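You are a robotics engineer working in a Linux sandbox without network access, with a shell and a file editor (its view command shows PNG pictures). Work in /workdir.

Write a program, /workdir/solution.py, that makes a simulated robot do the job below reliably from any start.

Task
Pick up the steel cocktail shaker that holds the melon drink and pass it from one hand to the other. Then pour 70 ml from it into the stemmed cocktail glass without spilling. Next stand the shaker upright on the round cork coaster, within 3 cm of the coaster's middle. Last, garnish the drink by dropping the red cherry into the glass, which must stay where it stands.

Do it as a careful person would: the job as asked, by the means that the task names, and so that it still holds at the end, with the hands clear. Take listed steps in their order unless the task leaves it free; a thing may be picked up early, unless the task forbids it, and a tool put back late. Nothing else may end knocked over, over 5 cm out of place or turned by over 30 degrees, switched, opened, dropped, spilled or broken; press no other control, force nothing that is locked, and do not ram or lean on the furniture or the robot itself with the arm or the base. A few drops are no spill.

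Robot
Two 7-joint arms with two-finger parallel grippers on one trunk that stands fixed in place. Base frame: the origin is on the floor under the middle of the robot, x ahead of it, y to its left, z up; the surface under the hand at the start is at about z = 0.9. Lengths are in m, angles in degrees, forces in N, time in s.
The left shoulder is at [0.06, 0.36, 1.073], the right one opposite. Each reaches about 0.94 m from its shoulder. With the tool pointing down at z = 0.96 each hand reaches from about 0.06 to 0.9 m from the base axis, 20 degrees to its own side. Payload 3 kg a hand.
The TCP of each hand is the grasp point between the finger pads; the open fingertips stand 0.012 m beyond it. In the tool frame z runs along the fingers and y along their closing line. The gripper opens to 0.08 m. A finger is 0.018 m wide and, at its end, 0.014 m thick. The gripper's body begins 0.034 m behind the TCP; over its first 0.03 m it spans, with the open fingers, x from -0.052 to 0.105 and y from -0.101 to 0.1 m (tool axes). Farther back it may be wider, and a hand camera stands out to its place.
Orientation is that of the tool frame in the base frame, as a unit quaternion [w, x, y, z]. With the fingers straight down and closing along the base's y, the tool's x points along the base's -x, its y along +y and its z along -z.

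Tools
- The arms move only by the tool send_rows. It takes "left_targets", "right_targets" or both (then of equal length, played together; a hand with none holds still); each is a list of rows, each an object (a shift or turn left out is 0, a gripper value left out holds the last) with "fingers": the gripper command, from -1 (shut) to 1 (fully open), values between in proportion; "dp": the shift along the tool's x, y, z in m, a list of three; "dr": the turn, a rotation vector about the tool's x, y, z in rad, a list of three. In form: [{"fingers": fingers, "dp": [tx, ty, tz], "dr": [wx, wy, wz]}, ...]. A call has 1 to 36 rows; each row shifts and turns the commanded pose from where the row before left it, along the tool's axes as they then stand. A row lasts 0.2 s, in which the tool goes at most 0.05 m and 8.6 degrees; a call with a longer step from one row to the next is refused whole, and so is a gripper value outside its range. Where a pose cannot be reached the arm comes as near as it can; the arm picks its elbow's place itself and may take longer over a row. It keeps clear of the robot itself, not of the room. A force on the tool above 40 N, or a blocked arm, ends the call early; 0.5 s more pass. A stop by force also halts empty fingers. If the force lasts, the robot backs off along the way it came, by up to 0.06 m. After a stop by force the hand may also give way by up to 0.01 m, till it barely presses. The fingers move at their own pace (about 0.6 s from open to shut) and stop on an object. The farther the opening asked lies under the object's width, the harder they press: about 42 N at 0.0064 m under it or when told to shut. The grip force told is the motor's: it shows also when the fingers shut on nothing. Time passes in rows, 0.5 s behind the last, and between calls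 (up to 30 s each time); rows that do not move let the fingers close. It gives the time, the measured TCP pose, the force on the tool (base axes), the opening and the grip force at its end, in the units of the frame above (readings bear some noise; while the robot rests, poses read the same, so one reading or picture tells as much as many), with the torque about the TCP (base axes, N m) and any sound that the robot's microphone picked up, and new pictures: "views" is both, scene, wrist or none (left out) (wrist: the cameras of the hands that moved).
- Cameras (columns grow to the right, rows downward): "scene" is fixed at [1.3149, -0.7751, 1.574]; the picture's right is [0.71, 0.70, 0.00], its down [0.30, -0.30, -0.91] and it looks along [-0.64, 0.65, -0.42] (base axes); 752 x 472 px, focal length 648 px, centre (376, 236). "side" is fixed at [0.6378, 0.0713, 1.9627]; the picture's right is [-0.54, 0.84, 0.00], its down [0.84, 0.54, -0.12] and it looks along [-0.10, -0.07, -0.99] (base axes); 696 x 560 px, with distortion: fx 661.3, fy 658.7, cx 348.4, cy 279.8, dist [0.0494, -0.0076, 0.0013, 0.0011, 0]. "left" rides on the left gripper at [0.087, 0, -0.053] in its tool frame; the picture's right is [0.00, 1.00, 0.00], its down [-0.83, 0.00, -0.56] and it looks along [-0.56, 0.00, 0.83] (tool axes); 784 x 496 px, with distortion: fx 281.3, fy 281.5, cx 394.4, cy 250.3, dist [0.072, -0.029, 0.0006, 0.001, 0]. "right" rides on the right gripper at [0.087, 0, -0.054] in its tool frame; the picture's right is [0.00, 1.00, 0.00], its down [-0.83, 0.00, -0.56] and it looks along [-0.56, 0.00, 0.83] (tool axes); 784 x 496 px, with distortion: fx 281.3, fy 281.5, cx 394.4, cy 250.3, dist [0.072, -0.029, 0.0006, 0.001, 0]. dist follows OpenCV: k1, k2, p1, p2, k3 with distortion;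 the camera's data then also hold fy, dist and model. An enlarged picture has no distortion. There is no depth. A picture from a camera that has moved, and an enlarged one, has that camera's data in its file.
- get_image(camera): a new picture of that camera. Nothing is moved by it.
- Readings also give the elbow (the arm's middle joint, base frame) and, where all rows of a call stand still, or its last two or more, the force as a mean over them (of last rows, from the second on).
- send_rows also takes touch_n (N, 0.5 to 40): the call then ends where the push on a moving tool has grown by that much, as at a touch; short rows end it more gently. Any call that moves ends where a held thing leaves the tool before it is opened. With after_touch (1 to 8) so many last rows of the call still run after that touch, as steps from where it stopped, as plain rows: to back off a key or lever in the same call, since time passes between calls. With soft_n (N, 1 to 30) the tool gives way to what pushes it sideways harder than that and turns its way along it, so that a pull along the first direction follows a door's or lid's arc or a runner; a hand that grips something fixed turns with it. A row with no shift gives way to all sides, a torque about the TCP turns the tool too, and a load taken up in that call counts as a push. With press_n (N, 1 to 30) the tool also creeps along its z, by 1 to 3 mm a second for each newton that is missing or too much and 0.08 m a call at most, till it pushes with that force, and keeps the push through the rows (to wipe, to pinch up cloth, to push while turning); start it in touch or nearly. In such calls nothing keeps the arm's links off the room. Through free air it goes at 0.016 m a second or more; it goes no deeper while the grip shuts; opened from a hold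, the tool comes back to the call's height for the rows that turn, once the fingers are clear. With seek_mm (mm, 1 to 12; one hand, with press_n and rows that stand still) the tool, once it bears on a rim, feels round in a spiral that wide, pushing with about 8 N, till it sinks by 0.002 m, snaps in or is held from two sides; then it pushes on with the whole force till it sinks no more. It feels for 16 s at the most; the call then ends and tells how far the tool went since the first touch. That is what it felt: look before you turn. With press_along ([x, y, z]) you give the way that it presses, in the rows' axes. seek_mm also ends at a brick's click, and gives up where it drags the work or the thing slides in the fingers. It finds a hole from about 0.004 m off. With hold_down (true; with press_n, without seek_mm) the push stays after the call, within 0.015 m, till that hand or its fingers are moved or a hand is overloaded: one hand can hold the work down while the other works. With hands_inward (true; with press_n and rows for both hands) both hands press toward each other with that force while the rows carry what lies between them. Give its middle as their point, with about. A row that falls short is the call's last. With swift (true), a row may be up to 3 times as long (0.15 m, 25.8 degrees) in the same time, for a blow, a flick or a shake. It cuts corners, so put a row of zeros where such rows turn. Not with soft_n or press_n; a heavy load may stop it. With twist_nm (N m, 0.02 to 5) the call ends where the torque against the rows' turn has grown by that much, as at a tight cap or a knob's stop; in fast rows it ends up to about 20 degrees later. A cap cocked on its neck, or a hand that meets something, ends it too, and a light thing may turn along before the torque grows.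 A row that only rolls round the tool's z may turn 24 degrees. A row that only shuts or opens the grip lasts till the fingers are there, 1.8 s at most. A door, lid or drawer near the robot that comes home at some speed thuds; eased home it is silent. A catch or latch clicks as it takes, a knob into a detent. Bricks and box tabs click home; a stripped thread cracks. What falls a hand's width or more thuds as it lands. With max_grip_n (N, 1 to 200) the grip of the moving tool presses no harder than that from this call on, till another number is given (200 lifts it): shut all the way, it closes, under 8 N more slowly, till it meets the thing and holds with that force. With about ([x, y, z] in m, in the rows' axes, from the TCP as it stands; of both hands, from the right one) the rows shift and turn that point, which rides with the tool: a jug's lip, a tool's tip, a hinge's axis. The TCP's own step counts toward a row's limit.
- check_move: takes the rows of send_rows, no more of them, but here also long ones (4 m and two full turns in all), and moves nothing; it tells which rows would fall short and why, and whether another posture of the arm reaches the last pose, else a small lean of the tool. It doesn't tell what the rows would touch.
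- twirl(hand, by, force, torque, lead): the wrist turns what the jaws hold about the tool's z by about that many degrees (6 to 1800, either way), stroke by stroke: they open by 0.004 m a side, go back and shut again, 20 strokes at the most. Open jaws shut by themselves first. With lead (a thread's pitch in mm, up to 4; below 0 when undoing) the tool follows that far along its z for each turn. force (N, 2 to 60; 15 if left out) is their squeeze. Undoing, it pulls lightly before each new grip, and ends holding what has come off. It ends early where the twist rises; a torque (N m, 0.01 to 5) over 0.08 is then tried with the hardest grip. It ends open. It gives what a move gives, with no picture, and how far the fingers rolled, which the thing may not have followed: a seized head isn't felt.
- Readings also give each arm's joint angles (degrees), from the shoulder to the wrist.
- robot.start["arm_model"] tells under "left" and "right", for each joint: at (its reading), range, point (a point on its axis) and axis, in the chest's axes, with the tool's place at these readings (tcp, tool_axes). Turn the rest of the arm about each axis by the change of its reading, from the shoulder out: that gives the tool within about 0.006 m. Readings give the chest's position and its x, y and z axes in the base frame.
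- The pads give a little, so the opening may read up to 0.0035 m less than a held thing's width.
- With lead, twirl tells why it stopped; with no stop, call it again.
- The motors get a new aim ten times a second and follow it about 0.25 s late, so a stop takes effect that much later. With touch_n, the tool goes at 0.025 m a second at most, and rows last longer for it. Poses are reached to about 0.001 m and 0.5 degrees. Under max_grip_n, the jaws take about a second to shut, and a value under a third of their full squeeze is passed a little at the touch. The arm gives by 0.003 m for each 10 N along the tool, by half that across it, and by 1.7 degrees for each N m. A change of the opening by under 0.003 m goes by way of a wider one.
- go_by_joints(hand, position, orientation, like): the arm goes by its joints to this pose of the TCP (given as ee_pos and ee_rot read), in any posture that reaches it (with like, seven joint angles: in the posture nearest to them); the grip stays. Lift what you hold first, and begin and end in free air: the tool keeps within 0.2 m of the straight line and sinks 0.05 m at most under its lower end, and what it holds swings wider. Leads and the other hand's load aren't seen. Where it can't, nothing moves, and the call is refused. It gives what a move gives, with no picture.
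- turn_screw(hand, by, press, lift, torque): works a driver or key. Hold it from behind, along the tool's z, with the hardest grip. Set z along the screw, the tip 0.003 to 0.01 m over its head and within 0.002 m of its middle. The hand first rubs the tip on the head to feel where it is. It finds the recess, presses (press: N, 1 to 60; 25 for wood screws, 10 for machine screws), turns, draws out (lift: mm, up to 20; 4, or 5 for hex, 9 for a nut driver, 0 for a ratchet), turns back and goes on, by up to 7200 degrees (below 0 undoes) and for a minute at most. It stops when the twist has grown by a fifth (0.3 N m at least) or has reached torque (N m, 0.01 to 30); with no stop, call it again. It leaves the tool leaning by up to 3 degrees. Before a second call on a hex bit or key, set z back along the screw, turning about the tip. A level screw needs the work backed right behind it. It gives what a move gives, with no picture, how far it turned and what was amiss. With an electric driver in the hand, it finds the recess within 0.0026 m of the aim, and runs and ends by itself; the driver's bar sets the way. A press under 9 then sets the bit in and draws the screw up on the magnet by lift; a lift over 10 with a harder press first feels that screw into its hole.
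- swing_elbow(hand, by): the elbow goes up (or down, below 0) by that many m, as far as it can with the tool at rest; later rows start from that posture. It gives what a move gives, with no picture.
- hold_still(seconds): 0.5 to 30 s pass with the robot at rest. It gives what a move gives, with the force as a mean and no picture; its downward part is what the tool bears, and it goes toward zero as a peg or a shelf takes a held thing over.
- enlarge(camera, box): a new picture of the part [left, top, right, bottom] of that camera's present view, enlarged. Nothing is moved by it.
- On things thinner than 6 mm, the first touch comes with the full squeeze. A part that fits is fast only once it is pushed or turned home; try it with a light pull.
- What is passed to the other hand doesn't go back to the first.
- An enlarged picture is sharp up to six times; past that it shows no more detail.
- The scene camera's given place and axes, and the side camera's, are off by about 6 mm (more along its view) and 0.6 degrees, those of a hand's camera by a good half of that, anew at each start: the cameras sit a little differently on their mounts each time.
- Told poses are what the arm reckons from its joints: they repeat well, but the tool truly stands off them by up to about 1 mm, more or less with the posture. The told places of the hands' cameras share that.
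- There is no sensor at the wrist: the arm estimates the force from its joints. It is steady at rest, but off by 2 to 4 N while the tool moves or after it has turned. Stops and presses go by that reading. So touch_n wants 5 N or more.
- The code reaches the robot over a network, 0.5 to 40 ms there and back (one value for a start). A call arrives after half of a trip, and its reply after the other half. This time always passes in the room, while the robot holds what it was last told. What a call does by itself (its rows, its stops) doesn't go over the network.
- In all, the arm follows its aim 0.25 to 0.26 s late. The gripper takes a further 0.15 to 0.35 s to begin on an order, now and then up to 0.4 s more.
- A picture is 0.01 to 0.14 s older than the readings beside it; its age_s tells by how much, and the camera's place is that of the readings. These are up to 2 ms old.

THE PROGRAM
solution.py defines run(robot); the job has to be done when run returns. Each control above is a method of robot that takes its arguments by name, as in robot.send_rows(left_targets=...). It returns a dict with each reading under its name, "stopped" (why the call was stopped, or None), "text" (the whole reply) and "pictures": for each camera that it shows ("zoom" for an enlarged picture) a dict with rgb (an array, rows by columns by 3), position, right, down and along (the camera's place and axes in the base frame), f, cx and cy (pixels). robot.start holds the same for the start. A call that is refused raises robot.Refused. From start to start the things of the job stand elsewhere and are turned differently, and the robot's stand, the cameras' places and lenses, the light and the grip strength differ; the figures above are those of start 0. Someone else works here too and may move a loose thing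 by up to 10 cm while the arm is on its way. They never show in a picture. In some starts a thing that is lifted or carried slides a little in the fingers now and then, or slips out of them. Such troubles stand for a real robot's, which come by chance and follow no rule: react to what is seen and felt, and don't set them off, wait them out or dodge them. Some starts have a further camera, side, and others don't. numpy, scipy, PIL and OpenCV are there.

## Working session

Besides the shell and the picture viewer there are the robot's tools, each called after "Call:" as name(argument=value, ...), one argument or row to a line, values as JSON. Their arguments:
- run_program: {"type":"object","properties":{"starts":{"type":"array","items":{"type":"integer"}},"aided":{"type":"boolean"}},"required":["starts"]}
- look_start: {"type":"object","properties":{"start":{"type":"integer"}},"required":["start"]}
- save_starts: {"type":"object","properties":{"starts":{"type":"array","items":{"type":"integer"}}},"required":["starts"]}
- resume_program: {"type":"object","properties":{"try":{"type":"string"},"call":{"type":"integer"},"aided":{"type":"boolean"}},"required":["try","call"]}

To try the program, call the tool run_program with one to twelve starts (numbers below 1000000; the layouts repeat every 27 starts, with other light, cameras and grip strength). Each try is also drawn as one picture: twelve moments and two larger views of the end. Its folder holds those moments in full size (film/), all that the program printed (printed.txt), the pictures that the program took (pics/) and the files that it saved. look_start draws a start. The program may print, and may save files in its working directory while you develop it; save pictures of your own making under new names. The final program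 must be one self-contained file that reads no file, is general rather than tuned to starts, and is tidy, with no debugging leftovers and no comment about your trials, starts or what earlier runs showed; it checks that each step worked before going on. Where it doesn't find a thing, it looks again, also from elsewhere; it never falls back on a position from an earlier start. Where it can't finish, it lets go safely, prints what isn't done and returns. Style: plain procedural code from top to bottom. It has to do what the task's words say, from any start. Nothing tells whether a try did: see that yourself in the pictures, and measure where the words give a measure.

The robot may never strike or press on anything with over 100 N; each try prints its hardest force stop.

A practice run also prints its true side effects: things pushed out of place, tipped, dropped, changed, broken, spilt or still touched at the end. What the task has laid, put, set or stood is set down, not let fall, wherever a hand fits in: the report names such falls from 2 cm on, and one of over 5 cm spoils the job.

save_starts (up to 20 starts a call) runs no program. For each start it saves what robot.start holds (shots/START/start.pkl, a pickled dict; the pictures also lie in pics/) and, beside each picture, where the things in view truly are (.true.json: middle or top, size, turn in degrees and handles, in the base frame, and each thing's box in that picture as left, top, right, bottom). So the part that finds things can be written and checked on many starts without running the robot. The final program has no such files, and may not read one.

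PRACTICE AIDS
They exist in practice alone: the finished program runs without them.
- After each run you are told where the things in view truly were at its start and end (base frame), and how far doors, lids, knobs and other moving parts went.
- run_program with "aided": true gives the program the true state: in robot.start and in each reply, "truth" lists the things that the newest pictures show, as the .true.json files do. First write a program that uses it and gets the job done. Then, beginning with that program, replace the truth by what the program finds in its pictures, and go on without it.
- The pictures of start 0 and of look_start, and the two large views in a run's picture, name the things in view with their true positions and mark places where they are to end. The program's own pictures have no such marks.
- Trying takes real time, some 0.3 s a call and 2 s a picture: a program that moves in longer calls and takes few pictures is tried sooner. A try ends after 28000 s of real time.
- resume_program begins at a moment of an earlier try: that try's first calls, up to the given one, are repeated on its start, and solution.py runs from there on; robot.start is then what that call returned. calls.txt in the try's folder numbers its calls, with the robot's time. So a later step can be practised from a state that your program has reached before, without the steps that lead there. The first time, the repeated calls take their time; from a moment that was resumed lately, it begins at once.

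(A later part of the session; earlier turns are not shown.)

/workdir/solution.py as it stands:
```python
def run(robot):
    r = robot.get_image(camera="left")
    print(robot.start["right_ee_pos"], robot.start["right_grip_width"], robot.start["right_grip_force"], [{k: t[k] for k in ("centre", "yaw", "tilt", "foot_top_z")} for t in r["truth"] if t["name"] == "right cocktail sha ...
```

View /workdir/tmp/m.png

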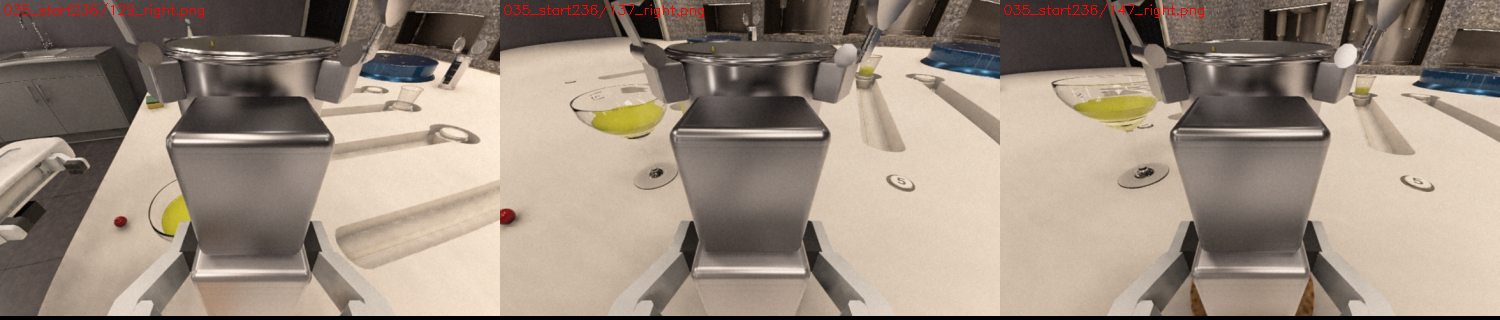

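Call:
resume_program(
  try="035_start236",
  call=116,
  aided=true,
)

```text
start 236: the program ran to its end; ended at 178 s after 1 calls; force stops 0; side effects: shaker right is still touched; picture: runs/036_start236/film.png
truly, at the start (base frame, m): right cocktail shaker middle [0.777, 0.122, 0.979], turned -90.0 degrees; cocktail glass middle [0.825, -0.024, 0.97], turned -34.0 degrees; coaster middle [0.772, -0.25, 0.903], turned -160.0 degrees; cocktail cherry middle [0.667, 0.074, 0.91], turned -31.0 degrees; right cocktail shaker lid middle [0.798, 0.166, 1.099], turned to 102.1 degrees (shut 0.0, open 104.0); right cocktail shaker strainer middle [0.792, 0.085, 1.105], turned to 102.0 degrees (shut 0.0, open 104.0)
truly, at the end (base frame, m): right cocktail shaker middle [0.762, -0.253, 1.032], turned 119.0 degrees; cocktail glass middle [0.825, -0.024, 0.97], turned -35.0 degrees; coaster middle [0.772, -0.25, 0.903], turned -160.0 degrees; cocktail cherry middle [0.667, 0.074, 0.91], turned -31.0 degrees; right cocktail shaker lid middle [0.77, -0.299, 1.153], turned to 99.5 degrees (shut 0.0, open 104.0); right cocktail shaker strainer middle [0.734, -0.226, 1.158], turned to 102.8 degrees (shut 0.0, open 104.0); lime wedge middle [0.722, -0.4, 0.909], turned -90.0 degrees; fourth lane button middle [0.976, -0.104, 0.9], slid to -0.0 (shut 0.0, open 0.003); fifth lane button middle [1.009, -0.396, 0.9], slid to -0.0 (shut 0.0, open 0.003)
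truly, parts that move: right cocktail shaker lid turns from 0 (shut) to 104 (open) degrees: 102.1 at the start, 99.3 to 102.7 on the way, 99.5 at the end; right cocktail shaker strainer turns from 0 (shut) to 104 (open) degrees: 102 at the start, 102 to 102.8 on the way, 102.8 at the end; third lane button slides from 0 (shut) to 3 (open) mm: -0 at the start, -0 to -0 on the way, -0 at the end; fourth lane button slides from 0 (shut) to 3 (open) mm: -0 at the start, -0 to -0 on the way, -0 at the end; second lane button slides from 0 (shut) to 3 (open) mm: -0 at the start, -0 to -0 on the way, -0 at the end; fifth lane button slides from 0 (shut) to 3 (open) mm: -0 at the start, -0 to -0 on the way, -0 at the end
[0.7347, -0.2681, 1.032] 0.0419 29.3 [{'centre': [0.762, -0.253, 1.032], 'yaw': 119.0, 'tilt': 2, 'foot_top_z': [0.951, 1.113]}]
```

Call:
resume_program(
  try="035_start236",
  call=126,
  aided=true,
)

```text
start 236: the program ran to its end; ended at 187 s after 1 calls; force stops 0; side effects: shaker right is still touched; picture: runs/037_start236/film.png
truly, at the start (base frame, m): right cocktail shaker middle [0.777, 0.122, 0.979], turned -90.0 degrees; cocktail glass middle [0.825, -0.024, 0.97], turned -34.0 degrees; coaster middle [0.772, -0.25, 0.903], turned -160.0 degrees; cocktail cherry middle [0.667, 0.074, 0.91], turned -31.0 degrees; right cocktail shaker lid middle [0.798, 0.166, 1.099], turned to 102.1 degrees (shut 0.0, open 104.0); right cocktail shaker strainer middle [0.792, 0.085, 1.105], turned to 102.0 degrees (shut 0.0, open 104.0)
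truly, at the end (base frame, m): right cocktail shaker middle [0.771, -0.25, 0.99], turned 119.0 degrees; cocktail glass middle [0.825, -0.024, 0.97], turned -35.0 degrees; coaster middle [0.772, -0.25, 0.903], turned -160.0 degrees; cocktail cherry middle [0.667, 0.074, 0.91], turned -31.0 degrees; right cocktail shaker lid middle [0.764, -0.303, 1.107], turned to 99.6 degrees (shut 0.0, open 104.0); right cocktail shaker strainer middle [0.728, -0.231, 1.113], turned to 102.9 degrees (shut 0.0, open 104.0); lime wedge middle [0.722, -0.4, 0.909], turned -90.0 degrees; fourth lane button middle [0.976, -0.104, 0.9], slid to -0.0 (shut 0.0, open 0.003); fifth lane button middle [1.009, -0.396, 0.9], slid to -0.0 (shut 0.0, open 0.003)
truly, parts that move: right cocktail shaker lid turns from 0 (shut) to 104 (open) degrees: 102.1 at the start, 99.5 to 102.1 on the way, 99.6 at the end; right cocktail shaker strainer turns from 0 (shut) to 104 (open) degrees: 102 at the start, 102 to 102.9 on the way, 102.9 at the end; fourth lane button slides from 0 (shut) to 3 (open) mm: -0 at the start, -0 to -0 on the way, -0 at the end; fifth lane button slides from 0 (shut) to 3 (open) mm: -0 at the start, -0 to -0 on the way, -0 at the end
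[0.744, -0.265, 0.9857] 0.0419 30.1 [{'centre': [0.771, -0.25, 0.99], 'yaw': 119.0, 'tilt': 6, 'foot_top_z': [0.906, 1.074]}]
```

```bash
cd /workdir && cp good_v3.py solution.py && md5sum solution.py && wc -l solution.py src/*.py && cat mk.sh
```

```text
47fd0e197c39b4475550b7768851910e  solution.py
  1514 solution.py
   123 src/a_base.py
   351 src/b_vision.py
   152 src/c_arms.py
   140 src/d_moves.py
   166 src/e_look.py
    38 src/f_meter.py
   544 src/g_steps.py
    86 src/z_dev.py
  3114 total
#!/bin/bash
cd /workdir; if [ "$1" = dev ]; then cat src/[a-z]_*.py > solution.py; else cat src/[a-y]_*.py > solution.py; fi; python3 -m py_compile solution.py && wc -l solution.py
```

```bash
cd /workdir && cat src/e_look.py
```

```text
# ---------------------------------------------------------------- looking

def corrected(w, camera, pic):
    """The picture with its camera's name and, for a hand's camera, its truer place."""
    pic = dict(pic, camera=camera)
    if camera in HANDS:
        pic["position"] = pic["position"] + tool_pose(w, camera)[1] @ w.offsets[camera]
    return pic


def picture(w, camera):
    return corrected(w, camera, w.robot.get_image(camera=camera)["pictures"][camera])


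def facing(pics, point):
    """The pictures that show this point, those of the hands if there are any."""
    showing = [pic for pic in pics if (point - pic["position"]) @ pic["along"] > 0.03
               and in_picture(pic, project(pic, point), 15)]
    return [pic for pic in showing if pic["camera"] in HANDS] or showing


def best_fit(pics, guesses, outline_from, modes, height, strength):
    """The best supported fit of any guess to any one picture."""
    fits = []
    for guess in guesses:
        for pic in facing(pics, at_height(guess[0], height)):
            distance = np.linalg.norm(guess[0] - pic["position"])
            pose, support = fit_outline([pic], outline_from, guess, modes, strength=strength)
            fits.append((support - 0.3 * distance, support, pose))
    return max(fits, key=lambda fit: fit[0], default=(0, 0, None))[1:]


def spot_shaker(w, pics):
    known = w.things.get("shaker")
    modes = [shift_mode(AHEAD, 0.01), shift_mode(LEFT, 0.01), turn_mode(UP, 20)]
    places = [place for place, _ in search_shaker(pics)[:2]]
    for spin in (0, 60, -60, 120, -120, 180):
        R = turn(UP, spin) @ (known[1] if known else np.eye(3))
        guesses = [(place, R) for place in places + ([known[0]] if known else [])]
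        support, pose = best_fit(pics, guesses, shaker_outline, modes, TABLE + 0.12, edge_strength)
        if support > 0.45:
            return pose
    return None


def spot_glass(w, pics):
    places = [place for place, _ in search_glass(pics)[:2]] + ([w.things["glass"][0]] if "glass" in w.things else [])
    support, pose = best_fit(pics, [(at_height(place, GLASS_TOP), np.eye(3)) for place in places], glass_outline,
                             [shift_mode(AHEAD, 0.01), shift_mode(LEFT, 0.01)], GLASS_TOP, line_strength)
    return pose if support > 0.55 else None


def best_find(pics, find):
    """The find of the picture that shows the thing best, hands' cameras and near ones first."""
    finds = [(found, pic) for found, pic in zip(map(find, pics), pics) if found]
    worth = [fit - 0.4 * np.linalg.norm(place - pic["position"]) + 0.15 * (pic["camera"] in HANDS)
             for (place, fit), pic in finds]
    return (finds[int(np.argmax(worth))][0][0], np.eye(3)) if finds else None


def spot_coaster(w, pics):
    return best_find(pics, find_coaster)


def spot_cherry(w, pics):
    return best_find(pics, find_cherry)


SPOTTERS = {"shaker": spot_shaker, "glass": spot_glass, "coaster": spot_coaster, "cherry": spot_cherry}


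def spot(w, name, pics):
    """Note where the pictures show a thing. Returns how far it is from where it was, or None if unseen."""
    pose = SPOTTERS[name](w, pics)
    if pose is None:
        return None
    shift = apart(pose[0], w.things.get(name, pose)[0])
    w.things[name] = pose
    return shift


def view_pose(target, azimuth, elevation, distance):
    """The tool pose that aims the hand's camera at the target, looking along the azimuth."""
    R = tool_axes(azimuth, elevation - CAMERA_DIP)
    return target - distance * tool_axes(azimuth, elevation)[:, 2] - R @ CAMERA_AT, R


def take_view(w, hand, target, views, costs, obstacles, but=()):
    """Aim the hand's camera at the target from the best of the views (azimuth, elevation, distance)."""
    paths, kept = [], []
    for view, cost in zip(views, costs):
        pose = view_pose(target, *view)
        line = np.c_[np.linspace(target, pose[0] + pose[1] @ CAMERA_AT, 12), np.full(12, 0.01)]
        hidden = np.clip(1 - clearance(line, obstacles_for(w, hand, but)) / 0.04, 0, 1)
        paths.append([(pose, present_balls(w, hand), obstacles)])
        kept.append(cost + 0.5 * hidden)
    return views[approach(w, hand, paths, kept, "a place to look from")]


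def search(w, name):
    """Find a thing anew: with all cameras as they stand, then from other places over the bar top."""
    if spot(w, name, [picture(w, camera) for camera in w.cameras]) is not None:
        return
    for y, hand in ((0.15, "left"), (-0.15, "right"), (0.45, "left"), (-0.4, "right"), (-0.1, "left")):
        if hand == w.holder:
            continue
        views = list(product((-60, -30, 0, 30, 60), (55, 75), (0.5,)))
        costs = [abs(azimuth) / 600 for azimuth, _, _ in views]
        try:
            take_view(w, hand, np.array([0.7, y, TABLE]), views, costs, obstacles_for(w, hand))
        except Setback:
            continue
        if spot(w, name, [picture(w, hand)]) is not None:
            return
    raise Setback(f"the {name} is not to be seen")


def survey(w):
    """Learn from the first pictures how the hands' cameras sit and where the things are."""
    for hand in HANDS:
        offset = pad_offset(w.robot.start["pictures"][hand], tool_pose(w, hand))
        if offset is not None:
            w.offsets[hand] = offset
    pics = [corrected(w, camera, pic) for camera, pic in w.robot.start["pictures"].items()]
    for name in SPOTTERS:
        spot(w, name, pics)


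def find_the_rest(w):
    for name in SPOTTERS:
        if name not in w.things:
            search(w, name)


def holds_shaker(w, hand):
    """Whether the opening fits the barrel, for the left hand, or the block, for the right."""
    least, most = (0.06, 0.072) if hand == "left" else (0.03, 0.047)
    return least < width(w, hand) < most


def held_shaker(w):
    return chain(tool_pose(w, w.holder), w.hold)


def measure_hold(w, cameras):
    """Update the shaker's pose in the hand, where it can slide and swing between the pads. Returns if it was seen."""
    tcp, R = inverse(w.hold)
    modes = [shift_mode(R[:, 0], 0.012), shift_mode(R[:, 1], 0.0015), shift_mode(R[:, 2], 0.004),
             turn_mode(R[:, 1], 8, tcp), turn_mode(UP, 3 if w.holder == "left" else 0.5)]
    pics = [shrunk(picture(w, camera), 2) for camera in cameras]
    hints = [np.array([slide, 0, 0, swing, 0]) for slide, swing in product((0, -0.5), (-1.2, -0.6, 0.6, 1.2))]
    pose, support = fit_outline(pics, shaker_outline, held_shaker(w), modes, searches=4, trust=0.1, hints=hints)
    if support > 0.4:
        w.hold = chain(inverse(tool_pose(w, w.holder)), pose)
    return support > 0.4


def check_hold(w, both_cameras=False):
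    """Make sure that the shaker is still in the hand, and note how it lies there now."""
    if w.holder is None or not holds_shaker(w, w.holder):
        w.holder = None
        raise Setback("the shaker has slipped out of the hand")
    if not (both_cameras and measure_hold(w, HANDS)):
        measure_hold(w, [w.holder])
```

```bash
cd /workdir && cat src/g_steps.py
```

```text
# ---------------------------------------------------------------- picking the shaker up and passing it on

def barrel_grip(azimuth):
    """The left hand's pose on the barrel, in the shaker's frame. From far aside it stops short of the block."""
    R = tool_axes(azimuth, 3)
    return BARREL_GRIP_H * UP - (0.002 if abs(azimuth) < 40 else 0.005) * R[:, 2], R


def block_grip():
    """The right hand's pose on the block, in the shaker's frame."""
    return np.array([0.046, 0, BLOCK_GRIP_H]), tool_axes(180, 5)


def carried(w, shaker_pose):
    """The holding hand's pose that puts the shaker at a pose."""
    return chain(shaker_pose, inverse(w.hold))


def upright(pose, z):
    return at_height(pose[0], z), turn(UP, bearing(pose[1][:, 0]))


def stand_clear(w, hand):
    """Draw an empty hand back and up, toward its own side."""
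    here = tool_pose(w, hand)
    side = LEFT if hand == "left" else -LEFT
    free = present_balls(w, hand), obstacles_for(w, hand)
    shifts = list(product((0.1, 0.05, 0), (0.15, 0.08, 0), (0.12, 0.05, 0)))
    paths = [[((shifted(here, up, back)[0] + out * side, here[1]), *free)] for back, up, out in shifts]
    best = best_of(rehearse(w.arms[hand], [posture(w, hand)] * len(paths), paths), -2 * np.sum(shifts, axis=1))
    if best is not None:
        send_path(w, hand, [paths[best][0][0]])


def meeting_poses(w):
    """Poses of the shaker at which the right hand can take it, each with a cost."""
    poses = [(np.array([x, y, CARRY_Z]), turn(UP, spin))
             for x, y, spin in product((0.5, 0.58), (0.1, 0.0, -0.12), (-90, -75, -60, -45, -30))]
    free = riding_balls(), obstacles_for(w, "right", but=("arm", "shaker"))
    paths = [[(shifted(chain(pose, block_grip()), back=back), *free) for back in (0.1, 0)] for pose in poses]
    grades = rehearse(w.arms["right"], [posture(w, "right")] * len(paths), paths)
    return [(pose, 1 - np.sqrt(grade) + abs(pose[0][1]) / 2 + abs(bearing(pose[1][:, 0]) + 70) / 400)
            for pose, grade in zip(poses, grades) if grade > 0]


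def ready_right_hand(w):
    """Turn the right hand toward the left one, well away from the things."""
    free = riding_balls(), obstacles_for(w, "right")
    paths = [[((np.array([0.5, y, 1.28]), tool_axes(100, 4)), *free)] for y in (-0.3, -0.36)]
    approach(w, "right", paths, [0, 0.05], "its waiting place")


def line_up_on_barrel(w):
    """Bring the open left hand just before the barrel, following the shaker if it is moved. Returns the grip."""
    meetings = meeting_poses(w)
    for _ in range(5):
        shaker, empty = w.things["shaker"], riding_balls()
        everything, others = obstacles_for(w, "left"), obstacles_for(w, "left", but=("shaker",))
        standing = obstacles_for(w, "left", but=("arm", "shaker"))
        grips, paths, costs = [], [], []
        for azimuth, (meeting, cost) in product((-42, -38, -30, -20, -10, 10, 20, 30, 38, 42), meetings):
            grip = barrel_grip(azimuth)
            pose, passing, loaded = chain(shaker, grip), chain(meeting, grip), riding_balls(hold=inverse(grip))
            grips.append(grip)
            paths.append([(shifted(pose, 0.12, 0.1), empty, everything), (shifted(pose, 0, 0.07), empty, others),
                          (pose, empty, others), (shifted(pose, CARRY_Z - TABLE), loaded, others),
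                          (passing, loaded, standing), (shifted(passing, back=0.1), empty, standing)])
            costs.append(cost + abs(azimuth + 20) / 500 + max(abs(azimuth) - 30, 0) / 30)
        grip = grips[approach(w, "left", paths, costs, "the shaker")]
        pic = picture(w, "left")
        shift = spot(w, "shaker", [pic])
        spot(w, "glass", [pic])
        if shift is None:
            search(w, "shaker")
        elif shift < 0.02 and gap(shaker, w.things["shaker"])[1] < 12:
            move(w, "left", [shifted(chain(w.things["shaker"], grip), back=0.07)])
            shift = spot(w, "shaker", [picture(w, "left")])
            if shift is not None and shift < 0.012:
                return grip
            move(w, "left", [shifted(tool_pose(w, "left"), 0.1, 0.08)])
    raise Setback("the left hand could not be lined up on the shaker")


def is_empty(w):
    """Whether the left fingers have closed farther than the barrel would let them."""
    return width(w, "left") < 2 * BARREL_R - 0.009


def get_clear_of_lid(w):
    """Left fingers up by the rim would catch on the open lid: take them down the barrel or, if empty, back."""
    shaker, here = held_shaker(w) if w.holder else w.things["shaker"], tool_pose(w, "left")
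    too_high = here[0][2] - shaker[0][2] - BARREL_GRIP_H
    if too_high > 0.012 and is_empty(w):
        send_path(w, "left", [shifted(here, back=0.05)], step=0.015)
    elif too_high > 0.012:
        set_fingers(w, "left", min(width(w, "left") + 0.008, 0.08))
        send_path(w, "left", [shifted(here, -too_high)], step=0.005, touch_n=15)


def let_go_of_shaker(w, hand, level=TABLE):
    """Open the hand on the shaker, which stands or is in the other hand, and draw it back."""
    if w.holder == hand:
        w.things["shaker"], w.holder = upright(held_shaker(w), level), None
    if hand == "left":
        get_clear_of_lid(w)
    set_fingers(w, hand, 0.08 if hand == "left" else 0.07)
    send_path(w, hand, [shifted(tool_pose(w, hand), back=0.075)], step=0.015)


def lower_shaker(w, level):
    """Lower the shaker, upright, until it stands on what lies at this level."""
    hand, shaker = w.holder, held_shaker(w)
    if shaker[0][2] > level + 0.012 or tilt_of(shaker[1]) > 4:
        send_path(w, hand, [carried(w, upright(shaker, level + 0.008))], step=0.005, touch_n=12)
    send_path(w, hand, [carried(w, upright(shaker, level - 0.008))], step=0.001, touch_n=6)


def lift_shaker(w, pose, slack):
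    """Lift the left hand from its pose on the barrel, in stages. If the shaker slides in the fingers, put it back."""
    for height, step, slide in ((0.03, 0.008, 0.003), (0.06, 0.008, 0.008), (CARRY_Z - TABLE, 0.02, 0.025)):
        send_path(w, "left", [shifted(pose, height)], step=step)
        if is_empty(w):
            return False
        if not measure_hold(w, ["left"]):
            send_path(w, "left", [pose], step=0.005, touch_n=6)
            return False
        if inverse(w.hold)[0][2] > BARREL_GRIP_H + slide + slack:
            measure_hold(w, ["left"])
            lower_shaker(w, TABLE)
            return False
    return True


def pick_up_shaker(w):
    ready_right_hand(w)
    for slack in (0, 0.002, 0.004, 0.006, 0.008, 0.008):
        grip = line_up_on_barrel(w)
        pose = chain(w.things["shaker"], grip)
        if send_path(w, "left", [shifted(pose, back=0.05), pose], step=0.01) is None:
            set_fingers(w, "left", 2 * BARREL_R - 0.015)
        if holds_shaker(w, "left"):
            w.holder, w.hold, w.origins["shaker"] = "left", inverse(grip), w.things.pop("shaker")[0]
            if lift_shaker(w, pose, slack):
                return
        let_go_of_shaker(w, "left")
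        spot(w, "shaker", [picture(w, "left")])
    raise Setback("the shaker did not stay in the left hand")


def take_by_block(w, shaker):
    """Grip the shaker's block with the right hand, from just before it. Returns whether that worked."""
    pose = chain(shaker, block_grip())
    if send_path(w, "right", [shifted(pose, back=0.045), pose], step=0.01) is None:
        set_fingers(w, "right", 0)
        if holds_shaker(w, "right"):
            w.holder, w.hold = "right", inverse(block_grip())
            w.things.pop("shaker", None)
            return True
    let_go_of_shaker(w, "right")
    return False


def pass_shaker(w):
    move(w, "left", [carried(w, upright(held_shaker(w), CARRY_Z))], step=0.01, degrees=3)
    meetings, others = meeting_poses(w), obstacles_for(w, "left")
    paths = [[(carried(w, meeting), present_balls(w, "left"), others),
              (shifted(carried(w, meeting), back=0.1), riding_balls(), others)] for meeting, _ in meetings]
    meeting = meetings[choose(w, "left", paths, [cost for _, cost in meetings], "the right hand")][0]
    move(w, "left", [carried(w, meeting)], step=0.025, degrees=5)
    set_fingers(w, "right", 0.066)
    for _ in range(4):
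        check_hold(w)
        if tilt_of(held_shaker(w)[1]) > 4:
            move(w, "left", [carried(w, meeting)], step=0.01, degrees=3)
        move(w, "right", [shifted(chain(held_shaker(w), block_grip()), back=0.08)])
        before = held_shaker(w)
        steady = measure_hold(w, HANDS) and gap(before, held_shaker(w))[1] < 8
        if steady and take_by_block(w, held_shaker(w)):
            let_go_of_shaker(w, "left")
            return
    raise Setback("the right hand did not get hold of the shaker's block")


def fetch_shaker(w):
    """Get the shaker from wherever it is into the right hand, by way of the left."""
    if w.holder is None:
        if "shaker" not in w.things:
            set_fingers(w, "left", 0.08)
            search(w, "shaker")
        pick_up_shaker(w)
    pass_shaker(w)


# ---------------------------------------------------------------- pouring

def pouring_pose(glass, azimuth, tilt):
    """The shaker's pose when it leans toward the azimuth with its lip just over the glass."""
    out, t = heading(azimuth), np.radians(max(tilt, 1))
    R = turn(np.cross(UP, out), tilt) @ turn(UP, azimuth - LIP_AZIMUTH)
    lift = max(min(0.17 * np.cos(t), 0.045 / np.tan(t)), 0.17 * np.cos(t) * np.clip((60 - tilt) / 30, 0, 1), 0)
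    lip = glass + (0.023 + lift) * UP - 0.008 * out
    return lip - R @ (RIM_R * heading(LIP_AZIMUTH) + SHAKER_H * UP), R


def beside_glass(glass, azimuth):
    position, R = pouring_pose(glass, azimuth, 0)
    return at_height(position, CARRY_Z) - 0.07 * heading(azimuth), R


def line_up_on_glass(w):
    """Bring the shaker beside the glass and the left camera opposite it. Returns the azimuth of the pour."""
    for _ in range(5):
        stand_clear(w, "left")
        check_hold(w)
        glass = w.things["glass"][0]
        everything, standing = obstacles_for(w, "right"), obstacles_for(w, "right", but=("arm",))
        azimuths = (125, 115, 135, 105, 145, 95, 85)
        paths = [[(carried(w, beside_glass(glass, azimuth)), present_balls(w, "right"), everything)]
                 + [(carried(w, pouring_pose(glass, azimuth, tilt)), riding_balls(0.042), standing)
                    for tilt in (0, 30, 60, 80, 98)] for azimuth in azimuths]
        azimuth = azimuths[choose(w, "right", paths, [abs(a - 125) / 300 for a in azimuths], "the glass")]
        move(w, "right", [carried(w, beside_glass(glass, azimuth))], step=0.025, degrees=5)
        swept = [as_obstacles(placed(pouring_pose(glass, azimuth, tilt), SHAKER_BALLS)) for tilt in (45, 65, 80, 95)]
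        views = list(product(azimuth - 180 + np.arange(-60, 61, 15), (35, 42), (0.25, 0.3, 0.38)))
        costs = [abs(side - azimuth + 185) / 100 + (elevation - 35) / 100 + 2 * far for side, elevation, far in views]
        take_view(w, "left", glass - 0.02 * UP, views, costs, np.vstack([obstacles_for(w, "left")] + swept), ("glass",))
        shift = spot(w, "glass", [picture(w, "left")])
        if shift is None:
            search(w, "glass")
        elif shift < 0.015:
            return azimuth
    raise Setback("the shaker could not be lined up on the glass")


def tip_shaker(w, aim, azimuth, tilts):
    """Tip the shaker about its lip through the tilts; a repeated one is a pause. Returns the hand's new aim."""
    steps = [np.linspace(old, new, 2 + int(abs(new - old) / 4))[1:] for old, new in zip(tilts, tilts[1:])]
    poses = [carried(w, pouring_pose(w.things["glass"][0], azimuth, tilt)) for tilt in np.hstack([tilts[0], *steps])]
    move(w, "right", poses, step=0.02, start=aim)
    return poses[-1]


def swing_in_hand(w):
    """By how many degrees the shaker has turned in the fingers; a slide too small to be sure of is not noted."""
    before = w.hold
    for both_cameras in (False, True):
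        w.hold = before
        check_hold(w, both_cameras)
        distance, angle = gap(inverse(before), inverse(w.hold))
        if distance < 0.004 and angle < 2:
            w.hold = before
            return 0
    return angle


def pour(w):
    """Pour in ever smaller dashes, and read the level in the glass after each one."""
    azimuth = line_up_on_glass(w)
    box = box_around(picture(w, "left"), w.things["glass"][0] - 0.015 * UP, 0.07)
    poured = drink_in_glass(w, box)
    check_hold(w, both_cameras=True)
    w.tilt = max(w.tilt - 6, 58)
    rest = w.tilt - 3
    try:
        aim = tip_shaker(w, None, azimuth, [0, rest])
        for _ in range(80):
            if poured > POUR_ML - 1.5 or w.tilt > 102:
                break
            swing = swing_in_hand(w)
            rest, w.tilt = rest - swing, w.tilt - swing
            aim = tip_shaker(w, aim, azimuth, [rest, w.tilt - 1.5] + [w.tilt] * 6 + [w.tilt - 1.5] + [w.tilt - 3] * 4)
            rest, before, poured = w.tilt - 3, poured, settled_drink(w, box)
            gained, wanted = max(poured - before, 0), max((POUR_ML - poured) / 2, 2.5)
            w.tilt += np.clip((wanted - 0.5 * gained) / ML_PER_DEGREE, -1 if gained > 0.5 else 0.35, 2.5)
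    finally:
        if w.holder:
            tip_shaker(w, None, azimuth, [min(rest, tilt_of(held_shaker(w)[1])), 0])
            move(w, "right", [carried(w, beside_glass(w.things["glass"][0], azimuth))], step=0.02)
    poured = settled_drink(w, box)
    if poured < POUR_ML - 3:
        raise Setback(f"only {poured:.0f} ml are in the glass")
    print(f"The glass holds {poured:.0f} ml.")


# ---------------------------------------------------------------- standing the shaker down

def standing_pose(place, R):
    """The shaker's pose that has a place between the barrel's middle and that of its whole base."""
    return place - 0.008 * R[:, 0], R


def bring_shaker_over(w, place):
    """Carry the shaker to 5 cm over a place, turned so that the hand can leave it there."""
    hand = w.holder
    check_hold(w)
    lifted = carried(w, upright(held_shaker(w), max(held_shaker(w)[0][2], CARRY_Z)))
    obstacles = obstacles_for(w, hand)
    loaded, empty = (present_balls(w, hand), obstacles), (riding_balls(), obstacles)
    paths, costs = [], []
    for higher, spin in product((0, 0.06), range(0, 360, 10)):
        pose = carried(w, standing_pose(place, turn(UP, spin)))
        paths.append([(shifted(lifted, higher), *loaded), (shifted(pose, CARRY_Z - place[2] + higher), *loaded),
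                      (shifted(pose, 0.05), *loaded), (pose, *loaded),
                      (shifted(pose, 0, 0.08), *empty), (shifted(pose, 0.15, 0.1), *empty)])
        costs.append(abs(bearing(pose[1][:, 2]) - (25 if hand == "right" else -25)) / 200 + higher)
    path = paths[choose(w, hand, paths, costs, "set the shaker down")]
    move(w, hand, [leg[0] for leg in path[:3]], step=0.025, degrees=5)


def touch_down(w, place):
    """Bring the shaker from just over a place down onto it, and keep hold of it."""
    check_hold(w, both_cameras=True)
    pose = standing_pose(place, upright(held_shaker(w), 0)[1])
    move(w, w.holder, [carried(w, shifted(pose, 0.03))], step=0.01, degrees=3)
    lower_shaker(w, place[2])


def line_up_on_coaster(w):
    """Bring the shaker over the coaster and the left camera beside it, following the coaster if it is moved."""
    for _ in range(5):
        coaster = w.things["coaster"][0]
        bring_shaker_over(w, coaster)
        views = list(product(np.arange(-105, 16, 15), (30, 45), (0.3, 0.4, 0.5)))
        take_view(w, "left", coaster, views, [far / 2 for _, _, far in views], obstacles_for(w, "left"), ("shaker",))
        shift = spot(w, "coaster", [picture(w, camera) for camera in w.cameras if camera != "right"])
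        if shift is not None and shift < 0.015:
            return
        stand_clear(w, "left")
        if shift is None:
            move(w, "right", [shifted(tool_pose(w, "right"), 0.15)], step=0.025)
            search(w, "coaster")
    raise Setback("the shaker could not be lined up on the coaster")


def is_on_coaster(shaker, pics):
    """Whether the shaker is upright and a picture shows the coaster's edge close around its foot."""
    foot = chain(shaker, (0.008 * AHEAD, np.eye(3)))[0]
    finds = [find_coaster(pic, hole=0.04, least=0.2) for pic in pics]
    return tilt_of(shaker[1]) < 6 and any(found and apart(found[0], foot) < 0.018 for found in finds)


def stays_on_coaster(w):
    """Whether the hands' cameras show the shaker standing where it was let go, on the coaster."""
    pics = [picture(w, hand) for hand in HANDS]
    modes = [shift_mode(AHEAD, 0.005), shift_mode(LEFT, 0.005), turn_mode(UP, 5)]
    halved = [shrunk(pic, 2) for pic in pics]
    pose, support = fit_outline(halved, shaker_outline, w.things["shaker"], modes, searches=2, trust=0.1)
    if support < 0.3:
        return False
    w.things["shaker"] = pose
    return is_on_coaster(pose, pics)


def stand_shaker_on_coaster(w):
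    """On the coaster's edge the shaker would topple, so look at its foot before letting go."""
    for _ in range(4):
        line_up_on_coaster(w)
        touch_down(w, w.things["coaster"][0])
        check_hold(w, both_cameras=True)
        if is_on_coaster(held_shaker(w), [picture(w, camera) for camera in w.cameras]):
            break
    let_go_of_shaker(w, "right", COASTER_TOP)
    if not stays_on_coaster(w):
        print("Not done: the shaker is not seen standing at the coaster's middle.")
    for hand in HANDS:
        stand_clear(w, hand)


# ---------------------------------------------------------------- the cherry

def cherry_grip(cherry, azimuth, pitch):
    return at_height(cherry, TABLE + (0.0145 if pitch == 90 else 0.0175)), tool_axes(azimuth, pitch)


def turning_cost(w, hand, pose):
    return gap(tool_pose(w, hand), pose)[1] / 1000


def ways_to_cherry(w, hand):
    """Paths that take the cherry in each of the grips, and their costs."""
    free = riding_balls(0.05), obstacles_for(w, hand, but=("cherry",))
    paths, costs = [], []
    for azimuth, pitch in CHERRY_GRIPS:
        pose = cherry_grip(w.things["cherry"][0], azimuth, pitch)
        before = shifted(pose, back=0.05)
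        paths.append([(end, *free) for end in (shifted(pose, 0.15, 0.05), before, pose, before, shifted(before, 0.15))])
        costs.append(abs(90 - pitch) / 200 + turning_cost(w, hand, pose))
    return paths, costs


def drop_pose(glass, azimuth, pitch):
    """The hand's pose over the bowl. Nearly level fingers, for a far glass, stop short of its middle."""
    height, short = 0.01 + 0.035 * np.cos(np.radians(pitch)), 0.02 if pitch < 20 else 0
    return glass + height * UP - short * heading(azimuth), tool_axes(azimuth, pitch)


def ways_to_glass(w, hand):
    """Paths that bring the cherry just over the glass in each of the drops, and their costs."""
    balls, obstacles = riding_balls(0.04), obstacles_for(w, hand, but=("cherry",))
    poses = [drop_pose(w.things["glass"][0], *drop) for drop in CHERRY_DROPS]
    paths = [[(shifted(pose, 0.03, 0.05), balls, obstacles), (pose, HAND_BALLS, obstacles)] for pose in poses]
    return paths, [turning_cost(w, hand, pose) + (75 - pitch) / 400 for pose, (_, pitch) in zip(poses, CHERRY_DROPS)]


def worth_for_cherry(w, hand):
    plans = [plan_approach(w, hand, *ways(w, hand)) for ways in (ways_to_cherry, ways_to_glass)]
    return min(plan[0] if plan else -np.inf for plan in plans)


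def line_up_on_cherry(w):
    """Bring the hand that suits best just before the cherry, following it if it is moved. Returns hand and pose."""
    for _ in range(6):
        worth = worth_for_cherry(w, "left")
        hand = "left" if worth > 0.7 or worth >= worth_for_cherry(w, "right") else "right"
        set_fingers(w, hand, 0.05)
        grip = CHERRY_GRIPS[approach(w, hand, *ways_to_cherry(w, hand), "the cherry")]
        shift = spot(w, "cherry", [picture(w, hand)])
        if shift is None or shift < 0.02:
            move(w, hand, [shifted(cherry_grip(w.things["cherry"][0], *grip), back=0.05)], step=0.025)
            shift = spot(w, "cherry", [picture(w, hand)])
            if shift is not None and shift < 0.012:
                return hand, cherry_grip(w.things["cherry"][0], *grip)
            move(w, hand, [shifted(tool_pose(w, hand), 0.15)])
        stand_clear(w, hand)
        if shift is None:
            search(w, "cherry")
    raise Setback("no hand could be lined up on the cherry")


def holds_cherry(w, hand):
    return 0.012 < width(w, hand) < 0.028


def pick_up_cherry(w):
    """Returns the hand that now holds the cherry well over the bar top, or None."""
    hand, pose = line_up_on_cherry(w)
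    send_path(w, hand, [shifted(pose, back=0.03), pose], step=0.008)
    set_fingers(w, hand, 0, max_grip_n=15)
    w.origins["cherry"], before = pose, shifted(pose, back=0.05)
    send_path(w, hand, [before], step=0.015)
    if not holds_cherry(w, hand):
        set_fingers(w, hand, 0.05)
    send_path(w, hand, [shifted(before, 0.15)], step=0.02)
    return hand if holds_cherry(w, hand) else None


def drop_cherry(w, hand):
    """Carry the cherry over the glass and let it fall. Returns whether it left the fingers over the bowl."""
    for _ in range(4):
        try:
            drop = CHERRY_DROPS[approach(w, hand, *ways_to_glass(w, hand), "the glass")]
        except Setback:
            if holds_cherry(w, hand):
                raise
        if not holds_cherry(w, hand):
            break
        shift = spot(w, "glass", [picture(w, hand)])
        if shift is None:
            search(w, "glass")
        elif shift < 0.015:
            pose = drop_pose(w.things["glass"][0], *drop)
            send_path(w, hand, [shifted(pose, 0.03, 0.05)], step=0.015)
            if send_path(w, hand, [pose], step=0.015) is None or not holds_cherry(w, hand):
                break
    else:
        raise Setback("the cherry could not be lined up on the glass")
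    over_bowl = apart(tool_pose(w, hand)[0], w.things["glass"][0]) < 0.03
    set_fingers(w, hand, 0.04)
    send_path(w, hand, [shifted(tool_pose(w, hand), 0.03, 0.05)], step=0.02)
    stand_clear(w, hand)
    return over_bowl


def garnish(w):
    for _ in range(5):
        hand = next((hand for hand in HANDS if holds_cherry(w, hand)), None) or pick_up_cherry(w)
        if hand and drop_cherry(w, hand):
            if spot(w, "cherry", [picture(w, camera) for camera in w.cameras]) is None:
                return
        else:
            search(w, "cherry")
    raise Setback("the cherry did not get into the glass")


# ---------------------------------------------------------------- the whole job

def attempt(w, step):
    """Do a step. After a setback, draw the empty hands back and take it up again."""
    for tries_left in (2, 1, 0):
        try:
            return step(w)
        except (Setback, w.robot.Refused):
            if not tries_left:
                raise
        for hand in HANDS:
            if hand != w.holder:
                stand_clear(w, hand)


def put_things_down(w):
    """Put what the hands still hold back on the bar top."""
    if w.holder:
        places = [w.origins["shaker"]] + ([w.things["coaster"][0]] if w.holder == "right" else [])
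        for place in places[::-1] + [at_height(held_shaker(w)[0], TABLE)]:
            try:
                bring_shaker_over(w, place)
            except Setback:
                continue
            touch_down(w, place)
            let_go_of_shaker(w, w.holder, place[2])
            break
    for hand in HANDS:
        if holds_cherry(w, hand):
            pose, free = w.origins["cherry"], (riding_balls(0.05), obstacles_for(w, hand, but=("cherry",)))
            ends = shifted(pose, 0.15, 0.05), shifted(pose, back=0.05), pose
            approach(w, hand, [[(end, *free) for end in ends]], [0], "put the cherry back")
            move(w, hand, ends, step=0.015)
            set_fingers(w, hand, 0.05)
            move(w, hand, ends[::-1], step=0.015)
        if hand != w.holder:
            stand_clear(w, hand)


def run(robot):
    w = SimpleNamespace(robot=robot, now=robot.start, cameras=list(robot.start["pictures"]),
                        arms={hand: read_arm(robot.start, hand) for hand in HANDS},
                        offsets={hand: np.zeros(3) for hand in HANDS}, things={}, origins={},
                        holder=None, hold=None, tilt=0)
    survey(w)
    steps = [("finding the things", find_the_rest),
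             ("picking up and passing the shaker", fetch_shaker),
             ("pouring", pour),
             ("standing the shaker on the coaster", stand_shaker_on_coaster),
             ("the garnish", garnish)]
    for k, (_, step) in enumerate(steps):
        try:
            attempt(w, step)
        except (Setback, robot.Refused) as trouble:
            print(f"Not done: {', '.join(name for name, _ in steps[k:])}; {trouble}.")
            try:
                put_things_down(w)
            except (Setback, robot.Refused) as more_trouble:
                print(f"What the hands hold could not be put down: {more_trouble}.")
            return
```

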